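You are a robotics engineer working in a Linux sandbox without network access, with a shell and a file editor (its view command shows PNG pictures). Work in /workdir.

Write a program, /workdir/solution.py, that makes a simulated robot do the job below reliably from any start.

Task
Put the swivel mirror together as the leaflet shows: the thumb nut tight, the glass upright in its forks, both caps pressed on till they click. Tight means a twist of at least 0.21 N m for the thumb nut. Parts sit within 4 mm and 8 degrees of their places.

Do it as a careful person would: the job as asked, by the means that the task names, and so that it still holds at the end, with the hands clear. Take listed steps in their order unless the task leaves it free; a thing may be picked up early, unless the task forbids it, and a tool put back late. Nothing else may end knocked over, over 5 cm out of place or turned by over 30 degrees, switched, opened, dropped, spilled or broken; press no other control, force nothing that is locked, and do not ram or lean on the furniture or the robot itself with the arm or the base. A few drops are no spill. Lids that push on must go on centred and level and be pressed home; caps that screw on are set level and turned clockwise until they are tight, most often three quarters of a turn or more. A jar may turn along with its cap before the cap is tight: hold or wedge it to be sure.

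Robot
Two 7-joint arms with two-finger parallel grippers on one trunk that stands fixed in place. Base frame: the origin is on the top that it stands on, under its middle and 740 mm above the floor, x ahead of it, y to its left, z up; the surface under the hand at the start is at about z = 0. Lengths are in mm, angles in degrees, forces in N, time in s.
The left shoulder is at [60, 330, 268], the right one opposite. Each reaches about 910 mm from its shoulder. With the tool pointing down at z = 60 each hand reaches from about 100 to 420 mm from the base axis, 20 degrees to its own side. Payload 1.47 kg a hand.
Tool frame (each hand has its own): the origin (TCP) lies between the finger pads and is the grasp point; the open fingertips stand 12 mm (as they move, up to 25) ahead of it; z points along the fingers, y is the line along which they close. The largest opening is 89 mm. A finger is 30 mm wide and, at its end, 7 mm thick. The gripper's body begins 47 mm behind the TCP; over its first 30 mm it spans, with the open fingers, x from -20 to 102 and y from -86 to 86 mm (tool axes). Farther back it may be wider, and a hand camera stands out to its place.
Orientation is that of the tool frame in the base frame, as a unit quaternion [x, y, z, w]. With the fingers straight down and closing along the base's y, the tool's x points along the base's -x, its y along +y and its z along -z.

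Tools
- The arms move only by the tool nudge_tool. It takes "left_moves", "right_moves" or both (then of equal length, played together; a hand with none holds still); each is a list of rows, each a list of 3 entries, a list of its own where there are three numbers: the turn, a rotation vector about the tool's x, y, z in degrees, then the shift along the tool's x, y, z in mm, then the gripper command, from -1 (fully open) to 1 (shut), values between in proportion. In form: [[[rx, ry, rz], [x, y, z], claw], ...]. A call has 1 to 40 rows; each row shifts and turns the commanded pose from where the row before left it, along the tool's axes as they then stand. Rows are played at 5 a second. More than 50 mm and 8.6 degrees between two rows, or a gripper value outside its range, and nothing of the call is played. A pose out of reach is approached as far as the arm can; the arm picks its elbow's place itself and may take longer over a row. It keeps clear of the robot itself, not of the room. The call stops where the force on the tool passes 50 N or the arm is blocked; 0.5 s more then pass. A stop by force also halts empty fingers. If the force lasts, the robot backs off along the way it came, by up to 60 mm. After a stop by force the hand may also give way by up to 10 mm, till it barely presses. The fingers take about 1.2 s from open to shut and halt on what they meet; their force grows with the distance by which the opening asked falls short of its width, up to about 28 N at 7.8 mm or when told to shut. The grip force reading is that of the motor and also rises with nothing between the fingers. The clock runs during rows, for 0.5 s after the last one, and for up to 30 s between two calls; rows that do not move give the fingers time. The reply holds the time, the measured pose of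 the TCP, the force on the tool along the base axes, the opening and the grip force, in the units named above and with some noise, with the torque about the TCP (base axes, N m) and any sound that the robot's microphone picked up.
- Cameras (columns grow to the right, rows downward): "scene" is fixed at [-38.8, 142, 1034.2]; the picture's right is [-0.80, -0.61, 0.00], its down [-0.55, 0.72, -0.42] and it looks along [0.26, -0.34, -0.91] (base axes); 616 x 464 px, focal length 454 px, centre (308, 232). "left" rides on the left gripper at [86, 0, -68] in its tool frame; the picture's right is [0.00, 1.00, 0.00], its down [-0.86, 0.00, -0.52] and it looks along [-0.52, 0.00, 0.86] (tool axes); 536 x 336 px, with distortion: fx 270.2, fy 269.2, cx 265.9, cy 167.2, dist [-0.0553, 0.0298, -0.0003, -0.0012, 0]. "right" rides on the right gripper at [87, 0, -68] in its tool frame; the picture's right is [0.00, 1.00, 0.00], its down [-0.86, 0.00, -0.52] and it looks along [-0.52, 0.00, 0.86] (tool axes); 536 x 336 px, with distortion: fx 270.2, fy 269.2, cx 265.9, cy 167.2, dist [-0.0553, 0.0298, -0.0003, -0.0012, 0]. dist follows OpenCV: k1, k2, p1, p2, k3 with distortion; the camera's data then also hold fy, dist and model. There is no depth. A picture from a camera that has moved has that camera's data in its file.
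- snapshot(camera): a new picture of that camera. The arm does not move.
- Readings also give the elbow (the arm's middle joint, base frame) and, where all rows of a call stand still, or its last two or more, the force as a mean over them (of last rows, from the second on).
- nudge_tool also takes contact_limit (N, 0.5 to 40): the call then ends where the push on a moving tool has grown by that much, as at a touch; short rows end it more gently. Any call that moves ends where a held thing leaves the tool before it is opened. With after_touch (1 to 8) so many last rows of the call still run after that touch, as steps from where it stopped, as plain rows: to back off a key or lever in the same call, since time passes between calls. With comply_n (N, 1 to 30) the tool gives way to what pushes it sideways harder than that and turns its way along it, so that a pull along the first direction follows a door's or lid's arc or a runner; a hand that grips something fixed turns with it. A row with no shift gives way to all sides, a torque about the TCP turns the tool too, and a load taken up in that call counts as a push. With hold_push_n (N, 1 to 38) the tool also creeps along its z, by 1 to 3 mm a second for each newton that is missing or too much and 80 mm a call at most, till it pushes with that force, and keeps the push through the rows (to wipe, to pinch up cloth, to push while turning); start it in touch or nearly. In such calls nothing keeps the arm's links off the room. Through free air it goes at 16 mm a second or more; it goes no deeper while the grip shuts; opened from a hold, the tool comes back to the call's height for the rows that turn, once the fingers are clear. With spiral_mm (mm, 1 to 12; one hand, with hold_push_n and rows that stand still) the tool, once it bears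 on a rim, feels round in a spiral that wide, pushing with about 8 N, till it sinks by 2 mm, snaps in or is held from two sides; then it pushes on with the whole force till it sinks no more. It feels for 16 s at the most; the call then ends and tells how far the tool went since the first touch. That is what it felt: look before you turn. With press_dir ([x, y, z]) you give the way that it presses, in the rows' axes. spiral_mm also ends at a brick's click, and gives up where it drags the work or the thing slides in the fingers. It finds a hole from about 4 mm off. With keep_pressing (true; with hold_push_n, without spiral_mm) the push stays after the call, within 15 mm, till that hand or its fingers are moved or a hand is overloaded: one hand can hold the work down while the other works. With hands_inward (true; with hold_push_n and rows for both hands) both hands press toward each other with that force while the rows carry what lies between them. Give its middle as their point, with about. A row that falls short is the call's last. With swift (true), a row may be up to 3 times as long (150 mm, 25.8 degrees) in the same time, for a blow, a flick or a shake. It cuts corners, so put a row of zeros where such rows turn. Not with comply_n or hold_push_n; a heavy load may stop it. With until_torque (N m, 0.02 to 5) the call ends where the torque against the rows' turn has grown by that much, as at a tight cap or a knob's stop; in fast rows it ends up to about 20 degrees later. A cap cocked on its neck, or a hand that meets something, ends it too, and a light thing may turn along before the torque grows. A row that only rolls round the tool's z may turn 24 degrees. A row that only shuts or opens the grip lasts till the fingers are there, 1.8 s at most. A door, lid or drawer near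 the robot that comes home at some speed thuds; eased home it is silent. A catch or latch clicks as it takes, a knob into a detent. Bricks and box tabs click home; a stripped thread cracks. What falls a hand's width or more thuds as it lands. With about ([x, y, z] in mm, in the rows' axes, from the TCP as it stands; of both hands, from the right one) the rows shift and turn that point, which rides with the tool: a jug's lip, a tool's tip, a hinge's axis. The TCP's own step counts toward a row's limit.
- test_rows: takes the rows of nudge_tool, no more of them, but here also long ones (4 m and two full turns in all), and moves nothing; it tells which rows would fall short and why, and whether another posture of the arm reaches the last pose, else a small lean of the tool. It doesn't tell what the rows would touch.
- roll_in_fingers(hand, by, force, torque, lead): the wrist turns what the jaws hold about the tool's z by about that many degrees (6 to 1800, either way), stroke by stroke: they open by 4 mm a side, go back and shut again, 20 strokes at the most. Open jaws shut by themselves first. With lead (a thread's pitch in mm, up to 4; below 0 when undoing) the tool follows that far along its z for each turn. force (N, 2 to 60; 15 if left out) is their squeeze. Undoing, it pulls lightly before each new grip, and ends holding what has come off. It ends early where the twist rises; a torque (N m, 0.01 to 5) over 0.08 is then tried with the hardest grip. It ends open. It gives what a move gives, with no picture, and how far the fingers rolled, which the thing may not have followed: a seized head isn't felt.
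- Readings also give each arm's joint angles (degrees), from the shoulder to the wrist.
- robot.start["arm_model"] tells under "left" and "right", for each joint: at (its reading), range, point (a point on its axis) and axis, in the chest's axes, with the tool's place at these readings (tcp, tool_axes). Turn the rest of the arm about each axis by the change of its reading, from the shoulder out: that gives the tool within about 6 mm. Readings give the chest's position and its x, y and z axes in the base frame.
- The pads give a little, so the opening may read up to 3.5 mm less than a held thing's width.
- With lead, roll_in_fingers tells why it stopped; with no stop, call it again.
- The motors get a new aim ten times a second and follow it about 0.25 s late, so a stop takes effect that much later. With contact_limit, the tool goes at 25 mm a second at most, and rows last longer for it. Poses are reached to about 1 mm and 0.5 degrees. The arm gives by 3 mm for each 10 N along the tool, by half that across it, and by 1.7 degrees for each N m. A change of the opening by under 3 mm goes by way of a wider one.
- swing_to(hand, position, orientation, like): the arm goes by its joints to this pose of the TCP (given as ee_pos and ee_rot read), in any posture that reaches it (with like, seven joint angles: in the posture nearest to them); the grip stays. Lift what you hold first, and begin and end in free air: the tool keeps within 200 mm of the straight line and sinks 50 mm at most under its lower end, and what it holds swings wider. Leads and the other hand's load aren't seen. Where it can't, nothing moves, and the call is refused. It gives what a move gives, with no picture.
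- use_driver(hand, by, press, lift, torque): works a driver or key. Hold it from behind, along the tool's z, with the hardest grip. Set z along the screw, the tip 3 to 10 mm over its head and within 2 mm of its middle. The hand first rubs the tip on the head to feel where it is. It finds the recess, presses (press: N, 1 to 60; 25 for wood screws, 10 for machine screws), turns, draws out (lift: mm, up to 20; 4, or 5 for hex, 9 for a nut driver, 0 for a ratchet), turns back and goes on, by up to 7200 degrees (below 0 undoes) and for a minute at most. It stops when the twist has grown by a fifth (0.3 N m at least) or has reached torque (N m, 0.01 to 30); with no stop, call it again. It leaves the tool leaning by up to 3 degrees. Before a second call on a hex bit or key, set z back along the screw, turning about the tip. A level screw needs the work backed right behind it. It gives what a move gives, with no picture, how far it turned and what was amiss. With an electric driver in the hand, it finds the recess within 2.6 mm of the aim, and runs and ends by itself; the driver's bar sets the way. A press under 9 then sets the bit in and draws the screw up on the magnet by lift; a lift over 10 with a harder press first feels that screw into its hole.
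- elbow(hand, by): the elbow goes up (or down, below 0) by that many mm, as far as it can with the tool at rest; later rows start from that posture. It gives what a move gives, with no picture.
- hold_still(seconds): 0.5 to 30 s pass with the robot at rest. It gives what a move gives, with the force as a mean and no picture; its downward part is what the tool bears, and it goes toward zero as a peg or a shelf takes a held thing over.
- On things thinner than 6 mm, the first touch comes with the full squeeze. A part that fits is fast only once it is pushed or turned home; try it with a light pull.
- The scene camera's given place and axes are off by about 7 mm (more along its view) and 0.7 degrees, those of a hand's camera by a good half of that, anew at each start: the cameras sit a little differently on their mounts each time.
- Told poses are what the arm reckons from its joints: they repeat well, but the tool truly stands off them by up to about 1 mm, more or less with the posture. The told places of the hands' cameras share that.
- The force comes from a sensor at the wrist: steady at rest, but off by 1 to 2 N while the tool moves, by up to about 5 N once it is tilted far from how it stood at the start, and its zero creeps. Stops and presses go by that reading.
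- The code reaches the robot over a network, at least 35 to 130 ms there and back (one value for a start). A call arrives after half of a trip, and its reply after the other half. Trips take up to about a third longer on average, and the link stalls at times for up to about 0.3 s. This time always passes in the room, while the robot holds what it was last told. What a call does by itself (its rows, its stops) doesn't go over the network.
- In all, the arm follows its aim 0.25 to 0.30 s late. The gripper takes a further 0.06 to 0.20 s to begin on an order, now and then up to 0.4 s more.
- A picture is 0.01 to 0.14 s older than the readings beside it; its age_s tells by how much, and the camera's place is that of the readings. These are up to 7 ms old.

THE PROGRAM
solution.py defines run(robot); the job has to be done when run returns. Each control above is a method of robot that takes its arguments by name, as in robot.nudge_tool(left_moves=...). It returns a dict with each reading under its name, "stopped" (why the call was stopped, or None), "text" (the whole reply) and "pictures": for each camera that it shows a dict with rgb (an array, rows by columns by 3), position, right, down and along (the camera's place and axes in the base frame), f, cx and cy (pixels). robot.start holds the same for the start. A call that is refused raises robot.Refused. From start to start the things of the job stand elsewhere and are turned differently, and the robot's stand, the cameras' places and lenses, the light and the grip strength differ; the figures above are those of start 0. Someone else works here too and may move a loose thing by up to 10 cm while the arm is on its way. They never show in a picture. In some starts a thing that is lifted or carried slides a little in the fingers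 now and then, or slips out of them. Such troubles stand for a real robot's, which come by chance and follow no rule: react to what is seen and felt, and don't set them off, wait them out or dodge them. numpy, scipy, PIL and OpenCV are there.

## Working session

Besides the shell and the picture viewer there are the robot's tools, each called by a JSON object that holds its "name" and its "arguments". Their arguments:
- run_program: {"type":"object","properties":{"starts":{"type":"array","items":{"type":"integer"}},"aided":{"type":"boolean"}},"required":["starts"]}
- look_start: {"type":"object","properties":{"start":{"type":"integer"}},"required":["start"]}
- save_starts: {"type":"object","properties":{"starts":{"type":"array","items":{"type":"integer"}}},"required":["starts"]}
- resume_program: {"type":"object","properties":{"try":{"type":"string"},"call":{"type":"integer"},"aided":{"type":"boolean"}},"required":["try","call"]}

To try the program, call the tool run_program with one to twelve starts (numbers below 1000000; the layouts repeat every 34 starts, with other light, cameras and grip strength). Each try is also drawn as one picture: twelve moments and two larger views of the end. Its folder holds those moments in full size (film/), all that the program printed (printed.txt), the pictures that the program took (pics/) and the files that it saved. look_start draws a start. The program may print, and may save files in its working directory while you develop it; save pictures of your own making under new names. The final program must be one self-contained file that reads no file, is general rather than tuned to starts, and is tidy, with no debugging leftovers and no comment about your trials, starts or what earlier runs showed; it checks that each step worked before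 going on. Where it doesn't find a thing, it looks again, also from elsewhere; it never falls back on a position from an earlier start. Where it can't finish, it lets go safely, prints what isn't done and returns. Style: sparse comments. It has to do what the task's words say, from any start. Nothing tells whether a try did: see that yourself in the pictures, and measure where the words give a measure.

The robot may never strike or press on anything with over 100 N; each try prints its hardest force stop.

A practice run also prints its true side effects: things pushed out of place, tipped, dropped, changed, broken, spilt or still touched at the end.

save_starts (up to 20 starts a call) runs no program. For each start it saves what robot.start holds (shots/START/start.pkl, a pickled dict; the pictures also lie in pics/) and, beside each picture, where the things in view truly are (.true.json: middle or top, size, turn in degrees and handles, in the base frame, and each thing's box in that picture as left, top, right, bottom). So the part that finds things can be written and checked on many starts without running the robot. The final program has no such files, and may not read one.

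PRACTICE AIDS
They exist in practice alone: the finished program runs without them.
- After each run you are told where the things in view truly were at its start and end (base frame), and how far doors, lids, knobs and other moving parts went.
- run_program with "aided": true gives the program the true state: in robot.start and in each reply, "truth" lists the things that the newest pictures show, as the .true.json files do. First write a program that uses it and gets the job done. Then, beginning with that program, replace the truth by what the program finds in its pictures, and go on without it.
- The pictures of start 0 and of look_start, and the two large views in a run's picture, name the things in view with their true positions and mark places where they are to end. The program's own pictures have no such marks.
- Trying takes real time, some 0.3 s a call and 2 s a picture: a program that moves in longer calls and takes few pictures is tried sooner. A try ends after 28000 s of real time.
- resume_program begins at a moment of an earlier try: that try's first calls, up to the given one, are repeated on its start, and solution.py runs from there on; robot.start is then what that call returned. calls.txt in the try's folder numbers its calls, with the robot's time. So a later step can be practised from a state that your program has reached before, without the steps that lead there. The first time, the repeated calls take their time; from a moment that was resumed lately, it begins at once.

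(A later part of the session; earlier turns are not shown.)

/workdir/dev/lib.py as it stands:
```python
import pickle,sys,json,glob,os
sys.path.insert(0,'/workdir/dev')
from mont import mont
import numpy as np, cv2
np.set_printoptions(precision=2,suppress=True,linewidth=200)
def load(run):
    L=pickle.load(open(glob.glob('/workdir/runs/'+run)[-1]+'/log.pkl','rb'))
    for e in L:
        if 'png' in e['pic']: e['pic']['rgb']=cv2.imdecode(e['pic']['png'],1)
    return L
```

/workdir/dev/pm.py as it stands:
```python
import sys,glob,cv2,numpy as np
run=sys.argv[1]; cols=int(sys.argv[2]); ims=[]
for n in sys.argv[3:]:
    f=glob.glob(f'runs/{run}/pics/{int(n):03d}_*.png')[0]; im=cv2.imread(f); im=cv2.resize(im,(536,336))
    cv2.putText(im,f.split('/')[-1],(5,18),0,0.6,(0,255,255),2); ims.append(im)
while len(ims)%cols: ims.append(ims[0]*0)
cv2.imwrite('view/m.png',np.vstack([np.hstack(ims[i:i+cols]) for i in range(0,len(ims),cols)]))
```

```bash
cd /workdir; cat src/h_eyes.py
```

```text
# ---------------------------------------------------------------- looking

SLIDE = (1.5, 0, 4, 0, 1.5, 0)      # how a part may slide between the pads
SIDEWAYS = (1, 0, 0, 0, 0, 0)
ROLL = (0.5, 0.5, 0.5, 0, 0, 4)


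class Eyes:
    """Keeps track of the things with the hands' cameras."""

    def __init__(self, rig, table):
        self.rig, self.table = rig, table
        self.cameras = {arm: Camera(rig.robot.start["pictures"][arm.name], arm.pose) for arm in rig.arms}
        self.clues = {}     # for a part, the close picture that didn't agree with it

    def view(self, arm, tool, rgb=None):
        load = [solid.at(arm.load_pose) for solid in arm.load.kind.solids] if arm.load else ()
        return View(self.cameras[arm], tool, arm.opening, rgb, load)

    def look(self, arm):
        arm.come_to_rest()
        picture = self.rig.robot.snapshot(camera=arm.name)["pictures"][arm.name]
        # The camera's axes are told more finely than the tool's.
        axes = (told_pose(picture) @ inv(self.cameras[arm].told))[:3, :3]
        keep(self, arm, axes)  #D
        return self.view(arm, frame(arm.pose[:3, 3], axes), picture["rgb"])

    def survey(self):
        """Looks all round with both hands, finds the things and learns how the cameras sit."""
        table, views = self.table, []
        unknown = [box(3000, 3000, 0, 275), wall(0, 690)]
        for arm in self.rig.arms:
            arm.rise(max(345 - arm.pose[2, 3], 1), 40)
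            # There may be a wall on any side where the arm isn't out already.
            walls = [wall(arm.side * 90, abs(arm.chain.shoulder[1]) + ELBOW_ROOM), wall(arm.side * 45, 600)]
            if clearance(*arm.balls(arm.posture, arm.tool_balls()), walls) > -25:
                unknown += walls
        for yaw in (-155, -65, 25, 115):
            for arm in sorted(self.rig.arms, key=lambda a: a.side * a.pose[1, 3]):
                goal = frame((400, arm.side * 245, 370), aim(arm.side * yaw))[None]
                with suppress(NoWay):
                    arm.travel(arm.chain.solve(goal, arm.chain.elbow_up(goal))[0][0], unknown)
                views.append(self.look(arm))
        self.calibrate(views)
        table.find_top(views, np.array([arm.chain.shoulder for arm in self.rig.arms]))
        note("wall", *[(round(heading(w.pose[:3, 0])), round(w.pose[:3, 3] @ w.pose[:3, 0] - 300)) for w in table.wall], len(table.spots))  #D

    def calibrate(self, views):
        table = self.table
        for camera in self.cameras.values():
            own = [view for view in views if view.camera is camera]
            camera.learn_table([view.rgb for view in own])
            camera.mount = camera.mount @ frame(own[0].finger_shift(np.max([view.rgb for view in own], 0)))
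        large = [table.dish, table.bar, *table.holders]
        for things, reach in (large, 10), ([t for t in table.things if t.on is None], 4):
            table.find(things, views)
            marks = [thing for thing in things if not thing.lost and thing.kind is not LEAFLET]
            align([[thing] for thing in marks], views, table.solids(*marks) + self.rig.body, (10, 10, 0, 0, 0, 5),
                  reach=reach, calibrate=True)
            note('calibrated', *[np.r_[d[:3, 3], turn_of(d[:3, :3])] for d in (inv(c.told) @ c.mount for c in self.cameras.values())])  #D

    def peer(self, arms, goals, points, weights, earlier=()):
        """Takes a picture from that one of the tool poses which shows the most of the points."""
        solids, options = self.table.solids(), []
        for arm in arms:
            for goal, cost, posture in zip(goals, *arm.rate(goals, 0, arm.tool_balls(), solids)):
                if np.isfinite(cost):
                    view = self.view(arm, goal)
                    cost -= 15 * view.sees(points, solids + self.rig.body) @ weights / weights.sum()
                    cost += sum(max(0, 5 - norm((view.pose - old.pose)[:3, 3]) / 40) for old in earlier)
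                    cost += np.abs(posture - arm.posture).max() / 80 + 8 * bool(arm.load)
                    options.append((cost, arm, posture))
        for _, arm, posture in sorted(options, key=lambda option: option[0])[:5]:
            with suppress(NoWay):
                arm.travel(posture, solids)
                return [self.look(arm)]
        return []

    def viewpoints(self, target, tilts, distances):
        eye = self.cameras[self.rig.arms[0]].mount
        return [frame(target, aim(yaw, tilt)) @ frame(-carry(eye, (0, -0.15 * far, far)))
                for yaw, tilt, far in product(range(0, 360, 30), tilts, distances)]

    def inspect(self, thing, earlier):
        """Takes a close, slanted picture of the thing from a new side."""
        points = carry(thing.pose, thing.kind.corners) + Z
        near = 215 + norm(np.ptp(points, axis=0)) / 2
        goals = self.viewpoints(points.mean(0), (-18, 0, 55), (near, near + 70))
        return self.peer(self.rig.arms, goals, points, np.ones(len(points)), earlier)

    def seek(self, thing):
        """Searches outward from where the thing was, till two close pictures agree on it."""
        table, views, close = self.table, self.clues.pop(thing, []), []
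        if views:
            table.find_again(thing, views)
        points = np.array(list(product(range(-100, 901, 30), range(-810, 811, 30), [20.0])))
        points = points[clearance(points[:, None], 0, table.solids(*table.pile(thing)) + self.rig.body) > 0]
        former = X * 300 if thing.pose is None else thing.pose[:3, 3]
        weights = 1 / (1 + (norm(points - former) / 150) ** 3)
        for _ in range(22):
            new = [] if thing.lost else self.inspect(thing, close)
            close = close[-1:] + new if new else []
            if not new:
                target = points[weights.argmax()]
                new = self.peer(self.rig.arms, self.viewpoints(target, (0, 25, 50), (320, 430)), points, weights, views)
                weights[norm(points - target) < 120] *= 0.5
            for view in new:
                views.append(view)
                weights[view.classes_at(points) == TABLE] *= 0.15
                table.find_again(thing, views[-3:])
            if not thing.lost and sum(view.sees(thing.pose[None, :3, 3])[0] for view in close) == 2:
                if table.bar.on and not table.foot.lost and norm((thing.pose - table.foot.pose)[:3, 3]) < 160:
                    self.find_bar(views[-3:])
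                thing.leeway += 0.15 * (norm(thing.pose[:3, 3] - former) < 6)
                return
        thing.lost = True

    def fit(self, thing, views, spread=FLAT, **options):
        table = self.table
        pile, glass = table.pile(thing), table.glass
        others = table.solids(*pile) + self.rig.body
        if glass.on is table.bar and thing is not glass:
            # In its forks the glass swivels: it tells little about the rest and may hide more of it.
            pile = [member for member in pile if member is not glass]
            others.append(drum(61, -20, 20).at(glass.solids[0].pose))
        if thing.on is None:
            thing.pose = raised(thing.pose, thing.level - thing.pose[2, 3])
        return align([pile], views, others, spread, **options)

    def track(self, thing, views):
        """Refits a thing that may have been nudged."""
        before, found = thing.pose, []
        yaws = (-6, 0, 6) if self.table.bar.root is thing or not thing.kind.is_round else (0,)
        nudges = [(0, 0, 0, 3), (0, 0, 0, 10)] + [(x, y, yaw, 6) for x, y in [(0, 0), *hoop(8, 6)] for yaw in yaws]
        for x, y, yaw, reach in nudges:
            if len(found) < 2 or max(quality for quality, _ in found) < 0.75:
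                thing.pose = frame(before[:3, 3] + (x, y, 0), turn(Z * yaw) @ before[:3, :3])
                found.append((self.fit(thing, views, reach=reach) - 0.05 * (len(found) > 1), thing.pose))
        thing.pose = best_of(found)
        note('  track', thing.name, *[q for q, _ in found[:2]], max(q for q, _ in found), 'at', thing.pose[:3, 3], heading(thing.pose[:3, 0]), 'moved', (thing.pose - before)[:3, 3], heading((inv(before) @ thing.pose)[:3, 0]), 'bare', self.bare_share(thing, views))  #D
        return max(quality for quality, _ in found)

    def bare_share(self, thing, views):
        """How much of the thing's place in the pictures shows the table instead."""
        table = self.table
        thing = table.dish if table.dish.on is thing else thing
        body = thing.solids[0]
        middle = body.pose[:3, 3]
        points = np.vstack([middle + (body.corners - middle) * share for share in (0.3, 0.5, 0.7)])
        others = table.solids(thing) + self.rig.body
        classes = np.concatenate([view.classes_at(points[view.sees(points, others)]) for view in views])
        return (classes == TABLE).sum() / max(len(classes), len(points) / 2)

    def measure(self, thing, views):
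        """Refines where the thing's pile stands, and notes which things have left their places."""
        root, before = thing.root, thing.root.pose
        for other in self.table.things:
            if other.on is None and other.pose is not None and other.kind is not LEAFLET:
                if norm((other.pose - before)[:3, 3]) < 250 and self.bare_share(other, views) > 0.8 + other.leeway:
                    other.lost = True
        evidence = self.track(root, views) - self.bare_share(root, views) / 2
        if evidence + root.leeway < (0.75 if root.kind.colour == PINK else 0.45):
            root.pose, root.lost = before, True
            if root in self.table.parts:
                self.clues[root] = views[-1:]
        for other in self.table.things:
            if other.lost and other.pose is not None:
                raise Trouble(f"the {other.name} is not where it was")

    def find_bar(self, views):
        """Finds how the bar is turned on the rod, unless it still is as it was."""
        bar, found = self.table.bar, []
        points = [(side * x, y, 16) for side in (-1, 1) for x in range(22, 86, 7) for y in (-8.5, 8.5)]
        coarse = self.table.best_turn(bar, bar.pose, Z, points, views)
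        for bar.pose in bar.pose, coarse, coarse @ spin(Z * -8), coarse @ spin(Z * 8):
            found.append((self.fit(bar, views, (0, 0, 0, 0, 0, 5)) - 0.05 * bool(found), bar.pose))
        bar.pose = best_of(found)

    def measure_seat(self, arm, seat):
        """Looks at how the part sits in the hand and at its seat, past the part if need be; gives the seat's pose."""
        views, base = [self.look(arm)], seat.base
        self.follow_slide(arm, views[0])
        if base is None:
            return seat.pose
        points = np.vstack([solid.corners for thing in self.table.pile(base) for solid in thing.solids])
        note('  seat seen', views[0].sees(points).mean())  #D
        posture, goals = arm.posture, []
        if base.kind is POST:
            axis = frame(seat.pose[:3, 3])
            goals = [raised(axis, 40) @ spin(Z * yaw) @ inv(axis) @ arm.pose for yaw in (-120, -70, 70, 120)]
        elif views[0].sees(points).mean() < 0.15:
            goals = [frame((x, y, z)) @ arm.pose for x, y in hoop(70, 8) + hoop(125, 12) for z in (10, 60)]
        if goals:
            views += self.peer([arm], goals, points + Z, np.ones(len(points)))
        self.measure(base, views)
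        if goals:
            arm.travel(posture, self.table.solids(), seat.lift(arm.load.kind))
        with supposing([base]):
            if base.kind is BAR:
                self.fit(base, views, (1, 1, 0, 0, 0, 2), reach=3)
            elif base.kind is POST:
                self.fit(base, views, (2, 2, 0, 1, 1, 2), pivot=raised(base.pose, POST_LENGTH))
                # The camera's errors cancel in the picture that shows both the cap and the post.
                self.fit(base, views[:1], (0.5, 0.5, 0, 0, 0, 0), reach=2)
            return seat.pose

    def gauge(self, arm, view, pose, spread, reach, pivot=None):
        """How well and where the picture shows the held part, in the tool frame."""
        view = View(view.camera, view.tool, view.opening, view.rgb)
        held = Thing(arm.load.kind, local=view.tool @ pose)
        pivot = pad_pose(view.opening) if pivot is None else pivot
        quality = align([[held]], [view], [], spread, view.tool @ pivot, reach)
        return quality, inv(view.tool) @ held.pose

    def note_grip(self, arm):
        """Measures the gripped part while it still stands, so that its height is known."""
        view = self.look(arm)
        arm.load_pose = self.gauge(arm, view, arm.load_pose, SIDEWAYS, 5)[1]
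        arm.first_seen = self.gauge(arm, view, arm.load_pose, SLIDE, 4)[1]
        arm.load_bias = inv(arm.load_pose) @ arm.first_seen

    def follow_slide(self, arm, view):
        """Notes how far the held part has sunk, tipped or rolled between the pads."""
        kind, pads = arm.load.kind, pad_pose(view.opening)
        found = [(self.gauge(arm, view, arm.load_pose @ arm.load_bias, SIDEWAYS, 4)[0] + 0.08, arm.load_pose)]
        slides = product(np.arange(0, max(kind.height - kind.low - 5, 16), 3), (0, -10, 10))
        if kind is CAP:
            # It is too light to tip, and the squeeze may work it upward.
            slides = product(range(-14, 13, 2), [0])
        for sunk, tipped in slides:
            guess = frame(-sunk * view.tool[2, :3]) @ pads @ spin(Y * tipped) @ inv(pads) @ arm.first_seen
            quality, pose = self.gauge(arm, view, guess, SLIDE, 6)
            found.append((quality - abs(sunk) / 300 - abs(tipped) / 100, pose @ inv(arm.load_bias)))
        before = arm.load_pose  #D
        arm.load_pose = self.gauge(arm, view, best_of(found), SIDEWAYS, 4)[1]
        if kind is POST:
            quality, pose = self.gauge(arm, view, arm.load_pose, ROLL, 4, arm.load_pose @ frame(Z * 75))
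            rolled = heading((inv(arm.load_pose) @ pose)[:3, 0])
            note('  rolled', rolled, quality)  #D
            if quality > 0.78 and abs(rolled) > 3:
                arm.load_pose = arm.load_pose @ spin(Z * rolled)
        note('  slide', arm.load.name, 'q', found[0][0], max(q for q, _ in found), (arm.load_pose - before)[:3, 3], turn_of(arm.load_pose[:3, :3] @ before[:3, :3].T)[1])  #D

    def confirm(self, arm, part):
        """Whether the part shows in its place, from here or from elsewhere."""
        views = [self.look(arm)]
        for _ in range(3):
            if self.shows_seated(part, views[-1:]):
                return True
            views += self.inspect(part, views)
        return self.shows_seated(part, views)

    def shows_seated(self, part, views):
        self.track(part.root, views)
        if part.kind is GLASS:
            return self.fit_glass(views) > 0.5
        with supposing([part]):
            seat = part.pose
            quality = self.fit(part, views, (1, 1, 1, 1, 1, 1), reach=4)
            return quality > 0.5 and norm((part.pose - seat)[:3, 3]) < 4

    def fit_glass(self, views):
        """Follows how the glass has swivelled in its forks."""
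        glass, found = self.table.glass, []
        pins = glass.pose @ frame(Z * 60)
        rim = [(x, y, 60 + z) for x, z in hoop(59, 48) for y in (-4, 4)]
        starts = [pins @ spin(X * angle) @ frame(Z * -60) for angle in (0, -9, 9)]
        for glass.pose in *starts, self.table.best_turn(glass, pins, X, rim, views):
            self.fit(glass, views, (0, 0, 0, 5, 0, 0), pivot=pins)
            found.append((self.fit(glass, views, (0.5, 0.5, 0, 5, 0, 0), pivot=pins), glass.pose))
        glass.pose = best_of(found)
        return max(quality for quality, _ in found)

    def glass_tilt(self, arm):
        """By how many degrees the glass leans, about the bar's length, once it has stopped swinging."""
        self.rig.settle(3)
        glass, views = self.table.glass, [self.look(arm)]
        self.measure(glass, views)
        if self.fit_glass(views) < 0.45:
            raise Trouble("the glass doesn't show in its forks")
        return wrap(turn_of(glass.local[:3, :3])[0], 180)
```

```bash
cd /workdir; python3 dev/pm.py 037_start289 3 151 169 216 220 223 283
```

```text
(no output)
```

View /workdir/view/m.png

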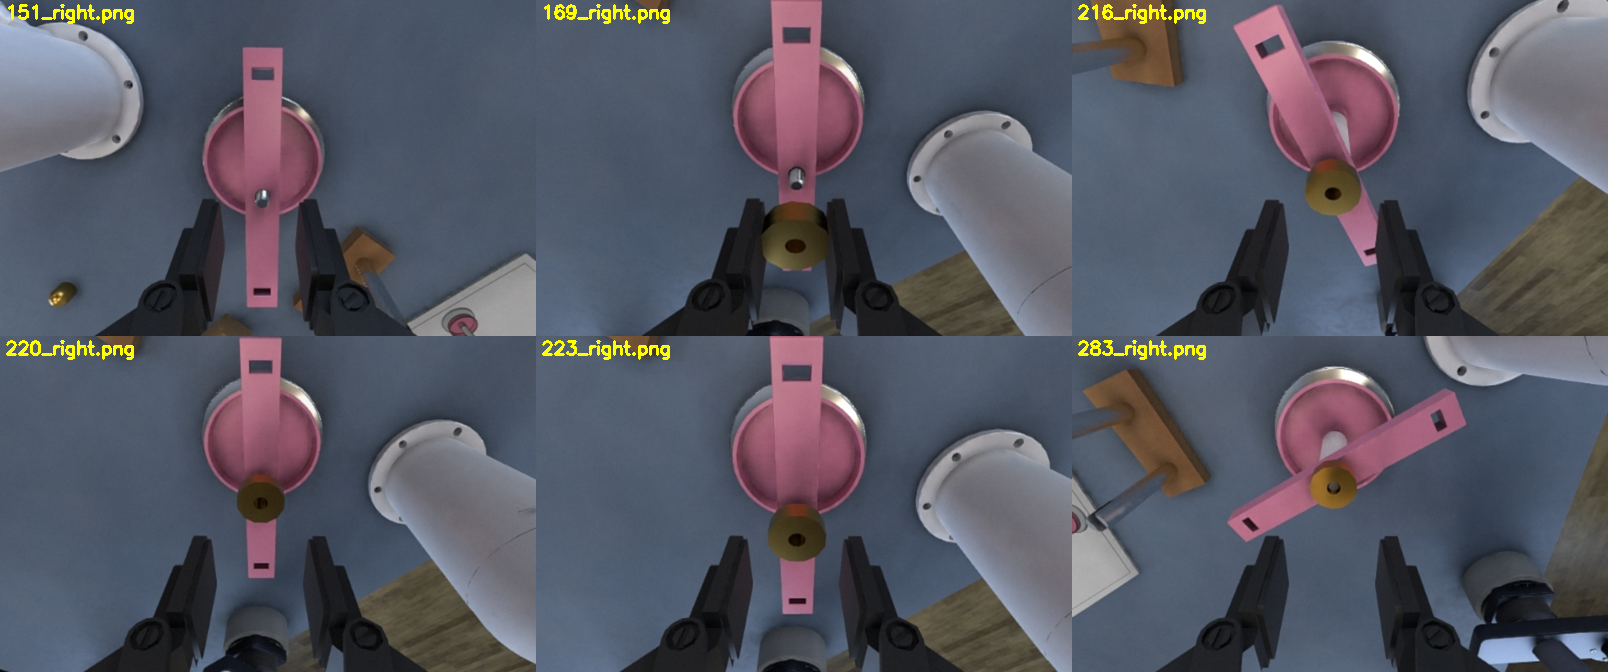

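```bash
cd /workdir; cat dev/tw.py; cat dev/rep.py | head -70; ls runs/036_start280 | head -20; ls -d runs/*start{17,119,153,187,221,255} 2>/dev/null
```

```text
import sys,glob,re
sys.path.insert(0,'/workdir/dev')
from lib import *
for d in sorted(glob.glob('/workdir/runs/'+sys.argv[1])):
    L=open(d+'/trace.txt').read().split('\n'); o=[]; snaps=[]
    for i,l in enumerate(L):
        if 'tighten/twist' in l and 'until' in l:
            m=re.search(r'STOP row (\d+)[^:]*: (.{10})',l); o.append('twist '+(m[1]+' '+m[2] if m else 'none')+' Tz '+re.search(r' T \[[^]]*, *([^],]*)\]',l)[1]+' Fz '+re.search(r' F \[[^]]*, *([^],]*)\]',l)[1])
        if l.startswith('  stroke') and 'True' in l: o.append('snug %s Tz %s'%(l.split()[-1],re.search(r' T \[[^]]*, *([^],]*)\]',L[i-1])[1]))
        if 'SNAP' in l and 'tighten' in l: snaps.append(int(l.split()[2]))
    lg=[None]+load(d.split('/')[-1]); y=[]
    for s in snaps[1:3]:
        T={t['name']:t for t in lg[s]['truth'] or []}; y.append([T[n]['yaw'] if n in T else np.nan for n in('mirror foot','cross bar')])
    print(d[-12:],*o,'foot,bar turned',(np.diff(y,axis=0).round()+180)%360-180 if len(y)==2 else '')
# offline replay helpers
from lib import *
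import time
QUIET=[False]
def note(*a):
    if not QUIET[0]: print(*[f'{x:.2f}' if isinstance(x,float) else x for x in a])
def keep(*a): pass
exec(''.join(open(f).read() for f in sorted(glob.glob('/workdir/src/[a-i]_*.py'))))
NAMES={'mirror foot':'foot','trinket dish':'dish','stem sleeve':'sleeve','fork post':'post','round mirror':'glass','post cap':'cap','mirror holder':'glass holder'}
class R:
    class Refused(Exception): pass
class Rep:
    def __init__(s,run):
        s.L=[None]+load(run); r=R(); r.start=pickle.load(open(glob.glob('/workdir/runs/'+run)[-1]+'/start.pkl','rb')); s.j=Job(r); s.tb=s.j.table; s.rig=s.j.rig; s.eyes=s.j.eyes; s.arms={a.name:a for a in s.rig.arms}
    def at(s,i,cal=True):
        """restore the state at snapshot i; returns its view"""
        e=s.L[i]; st=e['st']; s.rig.state=e['read']; a=s.arms[e['cam']]
        for t,(on,local,lost) in zip(s.tb.things,st['things']): t.on=None if on is None else s.tb.things[on]; t.local=local; t.lost=lost
        for x in s.rig.arms: x.load=None; x.aimed=x.pose
        if cal:
            for x in s.rig.arms:
                k=[f for f in s.L[1:i+1] if f['cam']==x.name][-1:]; k=[f for f in k if f['st']['tcol'] is not None and not np.allclose(f['st']['mount'],f['st']['told'])] or [f for f in s.L[9:] if f['cam']==x.name][:1]
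                if k: c=s.eyes.cameras[x]; c.mount=k[0]['st']['mount']; c.table=k[0]['st']['tcol']
        return s.view(i)
    def view(s,i):
        e=s.L[i]; st=e['st']; a=s.arms[e['cam']]; old=s.rig.state; s.rig.state=e['read']
        a.load=None if st['load'] is None else s.tb.things[st['load']]; a.load_pose=st['load_pose']
        v=s.eyes.view(a,st['tool'],e['pic']['rgb']); v.e=e; v.arm=a; s.rig.state=old; return v
    def truth(s,i,name): return [t for t in s.L[i]['truth'] or [] if NAMES.get(t['name'],t['name'])==name]
def draw(v,things,solids=(),sc=2,crop=None):
    im=cv2.resize(v.rgb[:,:,::-1],None,fx=sc,fy=sc,interpolation=cv2.INTER_CUBIC); P=[]
    so=list(solids)+[s for t in things for s in t.solids]
    for t in things:
        if t.pose is None: continue
        for sh in t.shapes:
            p,n=v.outline(sh,so)
            for u in v.project(p): cv2.circle(im,tuple(((u+.5)*sc-.5).round().astype(int)),1 if sc>2 else 0,(0,255,0),-1); P.append(u)
    if crop and P:
        c=((np.min(P,0)+np.max(P,0))/2*sc).astype(int); c=np.clip(c,crop//2,np.array(im.shape[1::-1])-crop//2); im=im[c[1]-crop//2:c[1]+crop//2,c[0]-crop//2:c[0]+crop//2]
    return im
def dm(c): d=inv(c.told)@c.mount; return np.r_[d[:3,3],turn_of(d[:3,:3])]
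calls.txt
film
film.png
log.pkl
pics
printed.txt
solution.py
start.pkl
trace.txt
runs/016_start119
runs/024_start153
runs/031_start221
```

```bash
cd /workdir; OMP_NUM_THREADS=1 python3 dev/tw.py "03[36]_*" 2>&1 | cut -c1-260 | head -80
```

```text
033_start264 snug 111.90 Tz -0.1 twist 9 the torque Tz -0.08 Fz 0.3 foot,bar turned [[-36. -38.]]
036_start272 snug 112.20 Tz -0.12 twist 11 the torque Tz -0.05 Fz 0.1 foot,bar turned [[-4. -5.]]
036_start273 snug 112.29 Tz -0.1 twist 11 the torque Tz -0.01 Fz 0.0 foot,bar turned [[ 0. -1.]]
036_start274 snug 112.30 Tz -0.07 twist 4 the torque Tz -0.03 Fz 0.4 foot,bar turned [[-1.  0.]]
036_start275 snug 111.99 Tz -0.13 twist 12 the torque Tz -0.14 Fz -0.2 foot,bar turned [[ 0. -1.]]
036_start276 snug 112.25 Tz -0.14 twist 9 the torque Tz -0.08 Fz 0.0 foot,bar turned [[1. 0.]]
036_start277 snug 112.31 Tz -0.09 twist 10 the torque Tz -0.04 Fz -0.6 foot,bar turned [[-1. -2.]]
036_start278 snug 112.30 Tz -0.12 twist none Tz 0.22 Fz 8.0 snug 112.09 Tz -0.15 twist 3 the torque Tz -0.13 Fz -0.5 foot,bar turned [[1. 0.]]
036_start279 snug 112.29 Tz -0.09 twist 7 the torque Tz -0.09 Fz -0.3 foot,bar turned [[-1. -1.]]
036_start280 snug 112.32 Tz -0.02 twist 11 the torque Tz -0.1 Fz 1.0 foot,bar turned [[ 0. -1.]]
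036_start281 snug 112.16 Tz -0.14 twist 11 the torque Tz -0.01 Fz 0.3 foot,bar turned [[-6. -6.]]
```

```bash
cd /workdir; for r in "02[4-9]_*" "03[01]_*"; do OMP_NUM_THREADS=1 python3 dev/tw.py "$r" 2>&1 | cut -c1-220; done
```

```text
024_start147 snug 112.31 Tz -0.1 twist 10 the torque Tz -0.08 Fz 0.6 foot,bar turned [[ 0. -1.]]
024_start148 snug 111.63 Tz -0.11 twist 11 the torque Tz -0.17 Fz -0.3 foot,bar turned [[-2. -2.]]
024_start149 snug 112.33 Tz -0.06 twist 28 the torque Tz -0.01 Fz 0.4 foot,bar turned [[-1. -1.]]
024_start150 snug 112.32 Tz -0.03 twist 11 the torque Tz -0.04 Fz 0.3 foot,bar turned [[ 0. -1.]]
024_start151 snug 112.38 Tz -0.08 twist 10 the torque Tz -0.04 Fz 0.3 foot,bar turned [[ 0. -1.]]
024_start152 snug 112.27 Tz -0.16 twist 5 the torque Tz -0.16 Fz 0.8 foot,bar turned [[-1. -1.]]
024_start153 snug 112.14 Tz -0.05 twist 11 the torque Tz 0.01 Fz 0.4 foot,bar turned [[-1.  0.]]
024_start154 snug 112.31 Tz -0.07 twist 23 the torque Tz -0.16 Fz -0.5 foot,bar turned [[-1.  0.]]
024_start155 foot,bar turned 
024_start156 snug 112.25 Tz -0.06 twist 11 the torque Tz -0.18 Fz -0.2 foot,bar turned [[-2. -3.]]
024_start157 snug 112.18 Tz 0.0 twist 13 the torque Tz -0.23 Fz 0.4 foot,bar turned [[-1. -1.]]
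024_start158 snug 112.08 Tz -0.1 twist 13 the torque Tz -0.15 Fz 0.7 foot,bar turned [[-2. -2.]]
025_start159 snug 112.35 Tz -0.1 twist 20 the torque Tz -0.07 Fz 0.1 foot,bar turned [[ 0. -1.]]
025_start160 snug 112.30 Tz -0.1 twist 11 the torque Tz -0.11 Fz -0.3 foot,bar turned [[-3. -3.]]
025_start166 snug 111.63 Tz -0.04 twist 20 the torque Tz -0.06 Fz 0.5 foot,bar turned [[-7. -8.]]
025_start170 snug 111.91 Tz 0.07 twist 3 the torque Tz 0.08 Fz 0.2 foot,bar turned [[-1. -1.]]
025_start171 foot,bar turned 
025_start174 snug 111.98 Tz 0.07 twist 3 the torque Tz -0.17 Fz -0.1 foot,bar turned [[-2. -2.]]
025_start179 snug 112.19 Tz 0.05 twist 12 the torque Tz -0.15 Fz 0.1 foot,bar turned [[-3. -3.]]
025_start181 snug 112.30 Tz -0.16 twist 6 the torque Tz -0.17 Fz 0.0 foot,bar turned [[0. 0.]]
025_start182 snug 112.32 Tz 0.01 twist 11 the torque Tz -0.16 Fz 0.3 foot,bar turned [[-3. -3.]]
025_start184 snug 112.29 Tz -0.09 twist 9 the torque Tz -0.22 Fz 1.0 foot,bar turned [[0. 0.]]
025_start189 snug 112.31 Tz -0.12 twist 24 the torque Tz -0.13 Fz 0.3 foot,bar turned [[ 0. -1.]]
025_start190 snug 112.25 Tz -0.11 twist 11 the torque Tz -0.02 Fz 0.2 foot,bar turned [[ 0. -1.]]
026_start171 snug 112.35 Tz -0.08 twist 10 the torque Tz -0.24 Fz 0.3 foot,bar turned [[-1. -2.]]
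027_start191 snug 112.16 Tz -0.01 twist 11 the torque Tz 0.02 Fz 1.0 foot,bar turned [[ 0. -1.]]
027_start192 snug 112.11 Tz -0.12 twist 8 the torque Tz -0.16 Fz 0.2 foot,bar turned [[-2. -3.]]
027_start193 snug 112.28 Tz -0.07 twist 13 the torque Tz -0.18 Fz 0.5 foot,bar turned [[-1.  0.]]
027_start194 snug 111.98 Tz -0.12 twist 11 the torque Tz -0.25 Fz 1.2 foot,bar turned [[-2. -2.]]
027_start195 snug 112.26 Tz -0.05 twist 24 the torque Tz -0.12 Fz -0.1 foot,bar turned [[-15. -16.]]
027_start196 snug 112.03 Tz -0.15 twist 9 the torque Tz -0.21 Fz 1.0 foot,bar turned [[-1. -1.]]
027_start197 snug 112.30 Tz -0.09 twist 10 the torque Tz -0.07 Fz 0.6 foot,bar turned [[-1. -1.]]
027_start198 snug 112.25 Tz -0.07 twist 10 the torque Tz -0.1 Fz 0.2 foot,bar turned [[-1. -1.]]
027_start199 snug 112.25 Tz 0.03 twist 12 the torque Tz -0.01 Fz 0.4 foot,bar turned [[-3. -4.]]
027_start200 snug 112.31 Tz -0.02 twist none Tz 0.18 Fz 7.1 snug 112.13 Tz -0.16 twist none Tz 0.1 Fz 6.7 snug 111.93 Tz -0.17 twist 3 the torque Tz 0.02 Fz 0.1 foot,bar turned [[1. 1.]]
027_start201 snug 111.93 Tz -0.17 twist 8 the torque Tz -0.12 Fz 0.9 foot,bar turned [[0. 0.]]
027_start202 snug 112.27 Tz -0.13 twist 8 the torque Tz -0.03 Fz 0.0 foot,bar turned [[-1. -1.]]
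028_start203 snug 112.25 Tz -0.05 twist 10 the torque Tz -0.06 Fz 0.5 foot,bar turned [[-3. -3.]]
028_start204 snug 112.27 Tz 0.0 twist 3 the torque Tz 0.06 Fz 0.1 foot,bar turned [[ 0. -1.]]
028_start205 snug 112.32 Tz -0.07 twist 11 the torque Tz -0.13 Fz 0.5 foot,bar turned [[ 0. -1.]]
028_start206 snug 112.34 Tz 0.0 twist 18 the torque Tz -0.08 Fz 0.3 foot,bar turned [[-2. -3.]]
028_start207 snug 112.27 Tz -0.13 twist none Tz 0.23 Fz 9.3 snug 111.99 Tz -0.08 twist none Tz -0.03 Fz 8.9 snug 111.82 Tz -0.22 twist 3 the torque Tz 0.07 Fz -0.1 foot,bar turned [[-6. -8.]]
028_start208 snug 112.16 Tz -0.03 twist 11 the torque Tz 0.01 Fz 2.5 foot,bar turned [[-2. -2.]]
028_start209 snug 111.95 Tz -0.15 twist 10 the torque Tz -0.1 Fz 0.1 foot,bar turned [[-1. -1.]]
028_start210 snug 112.33 Tz 0.02 twist none Tz -0.06 Fz 7.0 snug 112.16 Tz -0.15 twist 3 the torque Tz -0.17 Fz 0.4 foot,bar turned [[5. 5.]]
028_start211 snug 112.35 Tz -0.07 twist 11 the torque Tz -0.07 Fz 0.5 foot,bar turned [[ 0. -1.]]
028_start212 snug 112.36 Tz -0.13 twist 10 the torque Tz -0.11 Fz 0.9 foot,bar turned [[-1. -1.]]
028_start213 snug 112.23 Tz -0.07 twist 11 the torque Tz -0.15 Fz 0.0 foot,bar turned [[-1. -1.]]
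028_start214 snug 112.32 Tz 0.07 twist 3 the torque Tz 0.1 Fz 0.1 foot,bar turned [[ 0. -1.]]
029_start215 snug 112.33 Tz -0.06 twist 19 the torque Tz -0.18 Fz 0.8 foot,bar turned [[-2. -2.]]
029_start216 snug 112.21 Tz -0.1 twist 9 the torque Tz -0.16 Fz 0.9 foot,bar turned [[-1. -1.]]
029_start217 snug 112.32 Tz -0.11 twist 26 the torque Tz -0.03 Fz 0.6 foot,bar turned [[-1. -1.]]
029_start218 snug 112.37 Tz -0.05 twist 13 the torque Tz -0.08 Fz -0.1 foot,bar turned [[ 0. -1.]]
029_start219 snug 111.89 Tz -0.14 twist 8 the torque Tz -0.16 Fz 1.1 foot,bar turned [[0. 0.]]
029_start220 snug 112.31 Tz -0.12 twist 7 the torque Tz -0.02 Fz 0.5 foot,bar turned [[0. 0.]]
029_start223 snug 112.21 Tz -0.13 twist 9 the torque Tz -0.08 Fz 0.1 foot,bar turned [[-1. -1.]]
029_start235 snug 112.33 Tz 0.01 twist 4 the torque Tz -0.04 Fz 1.1 foot,bar turned [[-1. -1.]]
029_start237 snug 112.26 Tz -0.1 twist 10 the torque Tz -0.12 Fz 0.8 foot,bar turned [[-1. -1.]]
029_start238 snug 112.27 Tz 0.07 twist 3 the torque Tz 0.08 Fz 0.0 foot,bar turned [[-1. -1.]]
029_start241 snug 112.29 Tz -0.09 twist 11 the torque Tz 0.02 Fz 0.4 foot,bar turned [[-1. -1.]]
029_start244 snug 111.71 Tz -0.1 twist 10 the torque Tz -0.08 Fz 0.2 foot,bar turned [[-2. -2.]]
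Traceback (most recent call last):
  File "/workdir/dev/tw.py", line 5, in <module>
    L=open(d+'/trace.txt').read().split('\n'); o=[]; snaps=[]
      ~~~~^^^^^^^^^^^^^^^^
FileNotFoundError: [Errno 2] No such file or directory: '/workdir/runs/030_start19/trace.txt'
```

```bash
cd /workdir; grep -n "tighten\|stroke" runs/033_start264/trace.txt | cut -c1-330 | tail -24
```

```text
310:  stroke 270.25 False 113.90
311:#228 372/647 nudge l tighten/open_to/stay  [237.6, -213.5, 142.3] F [-0.1, -0.1, 0.4] T [0.01, -0.01, -0.03] op 42.00 0.10 
312:#229 375/651 nudge l persist/tighten/wind_back  [237.8, -213.4, 142.5] F [-0.1, -0.5, 0.2] T [0.05, 0.0, -0.03] op 42.00 0.10 
313:#230 375/652 nudge l persist/tighten/line  [237.5, -213.5, 143.3] F [-0.5, -0.1, -0.2] T [0.01, -0.07, -0.03] op 42.00 0.30 
315:#232 381/669 nudge l persist/tighten/stroke {'until_torque': 0.12, 'comply_n': 1.5} [238.4, -216.3, 142.9] F [0.3, -0.4, 0.1] T [-0.02, -0.03, 0.0] op 27.60 27.70 
316:  stroke 269.99 False 112.96
317:#233 382/671 nudge l tighten/open_to/stay  [238.3, -216.3, 142.8] F [0.1, -0.1, 0.1] T [0.0, 0.01, -0.03] op 41.20 0.10 
318:#234 385/674 nudge l persist/tighten/wind_back  [238.3, -215.6, 142.7] F [-0.5, 0.0, 0.2] T [0.0, -0.08, -0.03] op 41.20 0.00 
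319:#235 386/676 nudge l persist/tighten/line  [238.5, -215.3, 141.8] F [-0.1, -0.1, 0.4] T [0.02, -0.01, -0.03] op 41.20 0.00 
321:#237 391/696 nudge l persist/tighten/stroke {'until_torque': 0.12, 'comply_n': 1.5} [237.8, -215.3, 141.0] F [0.0, 3.0, 0.9] T [-0.05, -0.02, 0.01] op 27.60 27.60 
322:  stroke 285.13 False 111.97
323:#238 393/698 nudge l tighten/open_to/stay  [236.9, -216.4, 141.3] F [-0.4, -0.3, 0.5] T [0.03, -0.05, -0.03] op 42.00 0.00 
324:#239 396/701 nudge l persist/tighten/wind_back  [237.2, -216.4, 141.6] F [-0.9, 0.0, 0.4] T [0.0, -0.13, -0.04] op 42.00 0.00 
325:#240 397/702 nudge l persist/tighten/line  [237.3, -216.3, 141.3] F [-0.8, 0.3, 0.1] T [-0.04, -0.11, -0.03] op 42.00 0.10 
327:#242 399/708 nudge l persist/tighten/stroke {'until_torque': 0.12, 'comply_n': 1.5} [236.9, -216.4, 141.2] F [0.5, 0.3, 0.1] T [-0.08, -0.03, -0.1] op 27.60 28.20 STOP row 3 (left hand): the torque grew by the amount asked
328:  stroke 22.09 True 111.90
329:#243 400/709 nudge l tighten/open_to/stay  [236.9, -216.3, 141.1] F [-0.4, 0.3, 0.3] T [-0.05, -0.04, -0.03] op 41.20 0.10 
330:#244 401/710 nudge l persist/tighten/wind_back  [236.9, -216.4, 141.2] F [-0.6, 0.3, 0.0] T [-0.05, -0.08, -0.03] op 41.20 0.00 
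331:#245 402/711 nudge l persist/tighten/line  [236.9, -216.4, 141.2] F [-0.4, 0.3, 0.0] T [-0.05, -0.05, -0.03] op 41.20 0.10 
334:#248 409/728 nudge l persist/tighten/twist {'hold_push_n': 8, 'until_torque': 0.35} [237.3, -216.3, 140.9] F [0.7, 1.0, 0.3] T [-0.05, 0.0, -0.08] op 27.90 27.80 STOP row 9 (left hand): the torque grew by the amount asked
338:#251 413/733 hold_ l tighten/look/come_to_rest  [237.3, -216.2, 207.3] F [-0.2, 0.0, 0.0] T [-0.01, -0.03, -0.04] op 41.20 0.00 
339:#252 SNAP 38 left persist/tighten/look
341:#254 SNAP 39 left persist/tighten/confirm/look
343:DONE tighten the thumb nut
```

View /workdir/runs/037_start283/film.png

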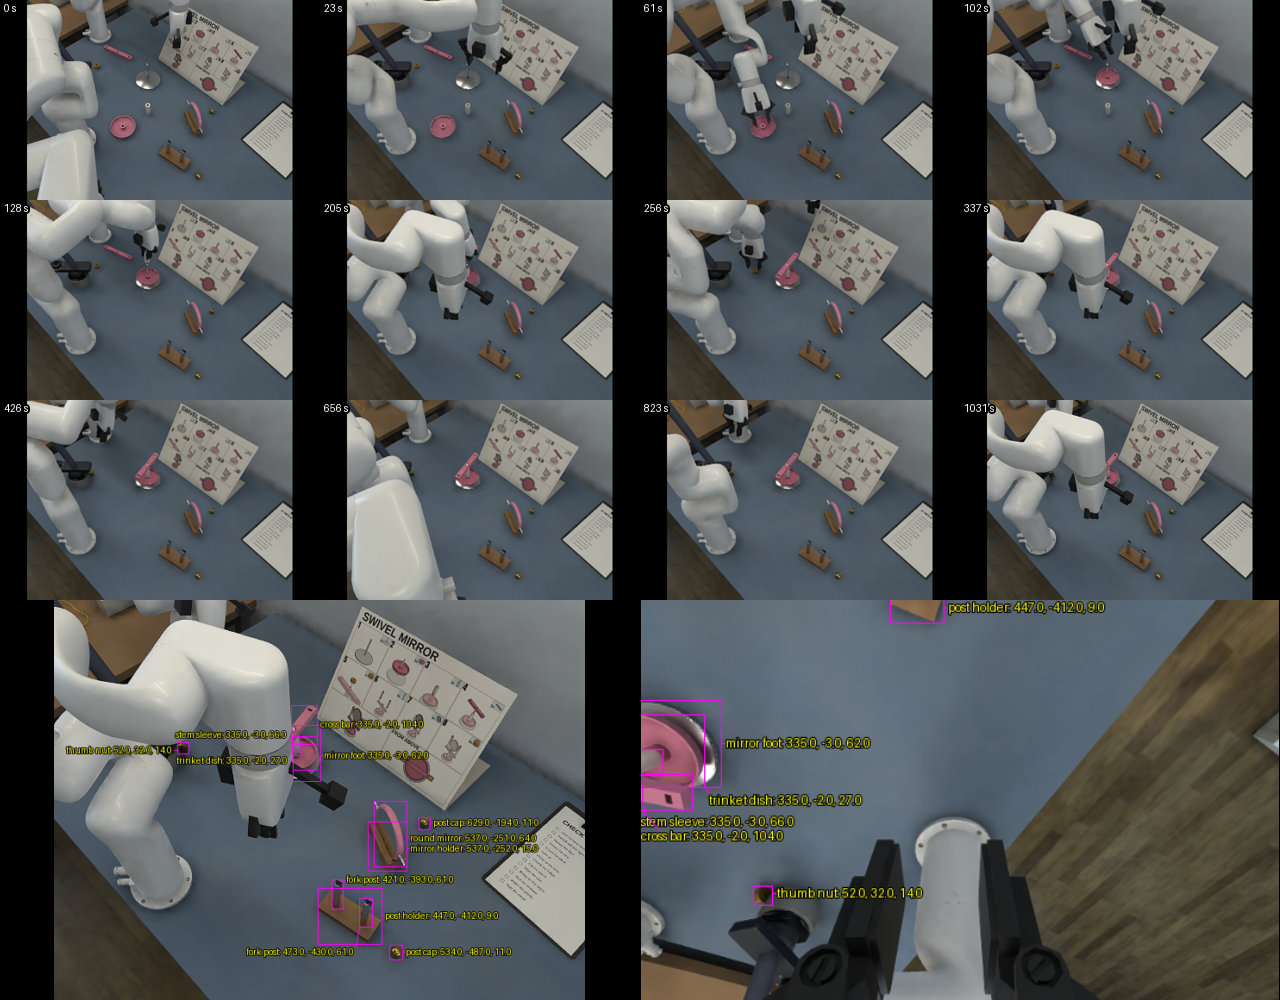

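```bash
cd /workdir; cat runs/037_start283/printed.txt; cat src/b_arm.py; ls runs/037_start283/pics | grep png | tr '\n' ' '
```

```text
the thumb nut slipped out of the right hand
the thumb nut can't be brought to its place
the thumb nut can't be brought to its place
the thumb nut can't be brought to its place
the thumb nut can't be brought to its place
the thumb nut can't be brought to its place
the thumb nut can't be brought to its place
the thumb nut can't be brought to its place
the thumb nut can't be brought to its place
the thumb nut can't be brought to its place
the thumb nut can't be brought to its place
the thumb nut can't be brought to its place
Not done: fit the thumb nut; tighten the thumb nut; fit the post; fit the post; fit the glass; set the glass upright; fit the cap; press the cap till it clicks; fit the cap; press the cap till it clicks; see that the glass is still upright
# ---------------------------------------------------------------- the robot's shape

FULL_OPENING = 89.0
ELBOW_ROOM = 148.0      # no wall stands nearer to a shoulder
MAST = [drum(48, 0, 100), box(170, 54, 85, 118, x=-28),
        drum(22, 0, 900).at(frame((-8, 0, 110), turn(Y * -14)))]


def tip_reach(opening):
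    """How far the fingertips stand ahead of the TCP."""
    return float(np.interp(opening, (0, 20, 44, 66, 89), (23.6, 24.0, 22.5, 18.5, 11.0)))


def pad_pose(opening):
    return frame(Z * (tip_reach(opening) - 8))


def hand_balls(opening):
    """The gripper with its camera as balls (x, y, z, radius) in the tool frame."""
    tip, pad = tip_reach(opening), opening / 2
    balls = []
    for side in (-1, 1):
        for x in (-11.5, 0, 11.5):
            balls += [(x, side * (pad + 3.5), tip - back, 3.8) for back in (3.3, 12, 22)]
        for x in (-8, 8):
            balls += [(x, side * (pad + 8), tip - back, 8) for back in (24, 38, 52)]
        balls += [(0, side * (pad + 24), tip - 68, 20), (0, side * (pad / 2 + 38), -75, 24),
                  (0, side * 15, -68, 21), (0, side * 22, -108, 37)]
    balls += [(0, 0, -145, 44), (94, 0, -80, 23), (72, 0, -106, 9), (55, 0, -120, 9), (-48, 0, -103, 30)]
    return np.array(balls, float)


class Chain:
    """Kinematics of one arm; postures are in degrees and come in batches."""

    def __init__(self, model, chest):
        self.zero = np.array(model["at"], float)
        self.low, self.high = np.array(model["range"], float).T
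        self.points = carry(chest, model["point"])
        self.axes = unit(np.array(model["axis"], float) @ chest[:3, :3].T)
        axes = Rotation.from_matrix(np.array(model["tool_axes"], float).T).as_matrix()
        self.tool = chest @ frame(model["tcp"], axes)
        self.shoulder = self.points[0]
        self.sense = np.sign(self.axes[0, 2])
        self.cross = np.cross(np.eye(3), self.axes[:, None, :])

    def forward(self, postures):
        angles = np.radians(np.atleast_2d(postures) - self.zero)
        sin, cos = np.sin(angles)[..., None, None], np.cos(angles)[..., None, None]
        steps = np.eye(3) + sin * self.cross + (1 - cos) * (self.cross @ self.cross)
        rot, shift = np.tile(np.eye(3), (len(angles), 1, 1)), np.zeros((len(angles), 3))
        points, axes = [], []
        for i in range(7):
            points.append(rot @ self.points[i] + shift)
            axes.append(rot @ self.axes[i])
            rot = rot @ steps[:, i]
            shift = points[-1] - rot @ self.points[i]
        tools = np.tile(np.eye(4), (len(angles), 1, 1))
        tools[:, :3, :3], tools[:, :3, 3] = rot, shift
        return tools @ self.tool, np.stack(points, 1), np.stack(axes, 1)

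    def jacobian(self, postures):
        tools, points, axes = self.forward(postures)
        return tools, np.concatenate([np.cross(axes, tools[:, None, :3, 3] - points) / 300, axes], 2)

    def shakiness(self, postures):
        """Nearness, 0 to 1, to where a bent arm's axes line up; there its control may start to swing."""
        least = np.linalg.svd(self.jacobian(postures)[1], compute_uv=False)[:, -1]
        return np.clip((0.12 - least) / 0.07, 0, 1) * (postures[:, 3] > 70)

    def solve(self, goals, seeds, rounds=25, margin=3.0):
        """Postures near the seeds that reach the goals, and which of them do."""
        q = np.array(np.atleast_2d(seeds), float)
        goals = np.broadcast_to(goals, (len(q), 4, 4))
        todo = np.arange(len(q))
        for _ in range(rounds):
            tools, jac = self.jacobian(q[todo])
            twist = Rotation.from_matrix(goals[todo, :3, :3] @ tools[:, :3, :3].transpose(0, 2, 1)).as_rotvec()
            error = np.hstack([(goals[todo, :3, 3] - tools[:, :3, 3]) / 300, twist])
            short = norm(error) > 4e-4
            todo, jac, error = todo[short], jac[short], error[short]
            if not len(todo):
                break
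            damping = (1e-5 + 0.03 * norm(error) ** 2)[:, None, None] * np.eye(6)
            step = np.degrees(jac @ np.linalg.solve(jac.transpose(0, 2, 1) @ jac + damping, error[..., None]))[..., 0]
            q[todo] += step * np.minimum(1, 35 / np.abs(step).max(1, keepdims=True))
            q[:, :6] = np.clip(q[:, :6], self.low[:6] + margin, self.high[:6] - margin)
        q[:, 6] = wrap(q[:, 6])
        reached = (q[:, 6] > self.low[6] + margin) & (q[:, 6] < self.high[6] - margin)
        reached[todo] = False
        return q, reached

    def elbow_up(self, goals):
        """Seed postures with the arm in the upright plane through the wrist."""
        way = goals[:, :3, 3] - 247 * goals[:, :3, 2] - self.shoulder
        bend = np.clip(np.hypot(way[:, 0], way[:, 1]) / 700, 0.3, 1)
        q = np.zeros((len(goals), 7))
        q[:, 0] = self.sense * np.degrees(np.arctan2(way[:, 1], way[:, 0]))
        q[:, 1], q[:, 3] = 130 * bend - 75, 215 - 150 * bend
        q[:, 5] = 180 - q[:, 1] - q[:, 3]
        tools, _, axes = self.forward(q)
        have, want = tools[:, :3, 1], goals[:, :3, 1]
        q[:, 6] = np.degrees(np.arctan2((np.cross(have, want) * axes[:, 6]).sum(1), (have * want).sum(1)))
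        return q

    def link_balls(self, postures):
        """Tool poses, and the arm's links as balls from the shoulder out."""
        tools, p, a = self.forward(postures)
        a = self.sense * a
        shoulder, elbow, wrist, flange = p[:, 1], p[:, 3], p[:, 4], p[:, 6]
        upper, fore, ahead = unit(p[:, 2] - shoulder), a[:, 4], tools[:, :3, 2]
        crook = wrist - 265 * fore
        balls = [(shoulder, 56), (shoulder + 72 * a[:, 1], 52),
                 (shoulder + 72 * a[:, 1] + 60 * upper, 48), (shoulder + 55 * a[:, 1] + 115 * upper, 50),
                 (shoulder + 125 * upper, 52), (shoulder + 190 * upper, 50), (shoulder + 245 * upper, 50),
                 (elbow, 56), (elbow - 72 * a[:, 3], 50), ((elbow + crook) / 2 - 80 * a[:, 3], 40),
                 (crook - 55 * a[:, 3], 48), (crook, 50), (wrist - 205 * fore, 46), (wrist - 150 * fore, 46),
                 (wrist - 105 * fore - 45 * a[:, 5], 36), (wrist - 55 * fore - 62 * a[:, 5], 38),
                 (wrist - 55 * a[:, 5], 44), (wrist - 15 * a[:, 5], 44), (wrist + 25 * a[:, 5], 46),
                 (flange - 105 * ahead, 50), (flange - 50 * ahead, 44)]
        return tools, np.stack([b[0] for b in balls], 1), np.array([b[1] for b in balls], float)

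    def shoulder_sweep(self):
        x, y, z = self.shoulder
        return drum(140, z - 60, z + 180, x, y)

    def column(self):
        x, y, z = self.shoulder
        return [drum(64, 0, 12, x, y), drum(48, 0, z, x, y), drum(60, z - 50, z + 56, x, y),
                box(50, 50, 15, 60, x - 65, y)]


000_left.png 000_right.png 000_scene.png 006_left.png 010_right.png 014_left.png 017_right.png 021_left.png 024_right.png 028_left.png 031_right.png 040_left.png 044_left.png 049_left.png 056_left.png 059_left.png 077_left.png 082_right.png 085_right.png 090_right.png 098_right.png 110_right.png 116_left.png 119_left.png 124_left.png 129_left.png 141_left.png 148_right.png 151_right.png 155_right.png 161_right.png 170_right.png 173_right.png 177_right.png 187_right.png 193_left.png 196_left.png 200_left.png 203_left.png 207_left.png 213_right.png 219_right.png 224_right.png 229_left.png 234_right.png 237_right.png 240_right.png 247_left.png 250_left.png 254_left.png 258_right.png 263_left.png 269_left.png 275_right.png 278_right.png 281_right.png 290_left.png 293_left.png 296_left.png 300_left.png 303_left.png 306_left.png 315_right.png 318_right.png 321_right.png 330_left.png 333_left.png 337_left.png 341_left.png 344_left.png 347_left.png 350_left.png 353_left.png 361_right.png 368_left.png 371_left.png 378_right.png 381_left.png 386_left.png 391_right.png 397_left.png 400_left.png 403_left.png 406_left.png 
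```

```bash
cd /workdir; python3 dev/pm.py 037_start283 3 148 155 161 170 177 187 193 196 200; awk '$2>200 && $2<340' runs/037_start283/calls.txt | awk '{printf "%s:%s:%s  ", $1,$2,substr($4,1,5)}'
```

```text
104:200.5:swing  105:202.0:swing  106:203.0:hold_  107:203.1:snaps  108:204.7:nudge  109:205.5:nudge  110:206.3:nudge  111:207.1:nudge  112:211.8:nudge  113:217.0:nudge  114:218.2:nudge  115:220.0:nudge  116:221.0:hold_  117:221.1:snaps  118:225.0:nudge  119:227.0:swing  120:229.5:swing  121:231.2:swing  122:232.3:hold_  123:232.3:snaps  124:235.4:nudge  125:236.5:hold_  126:236.5:snaps  127:238.5:nudge  128:239.9:nudge  129:240.9:hold_  130:241.0:snaps  131:243.0:nudge  132:244.8:swing  133:245.8:swing  134:246.8:hold_  135:246.9:snaps  136:248.6:nudge  137:252.1:nudge  138:253.3:nudge  139:254.7:nudge  140:256.0:nudge  141:257.1:swing  142:258.2:hold_  143:258.2:snaps  144:260.6:nudge  145:261.6:hold_  146:261.7:snaps  147:263.5:nudge  148:265.1:nudge  149:266.1:hold_  150:266.2:snaps  151:268.2:nudge  152:269.9:swing  153:270.9:swing  154:271.9:swing  155:273.3:nudge  156:274.1:nudge  157:276.4:swing  158:277.5:hold_  159:277.6:snaps  160:285.4:swing  161:286.9:swing  162:288.7:swing  163:289.8:hold_  164:289.8:snaps  165:298.8:swing  166:299.8:hold_  167:299.9:snaps  168:312.9:swing  169:314.0:hold_  170:314.1:snaps  171:325.6:swing  172:326.6:hold_  173:326.7:snaps  174:336.9:swing  175:338.0:hold_  176:338.0:snaps  
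```

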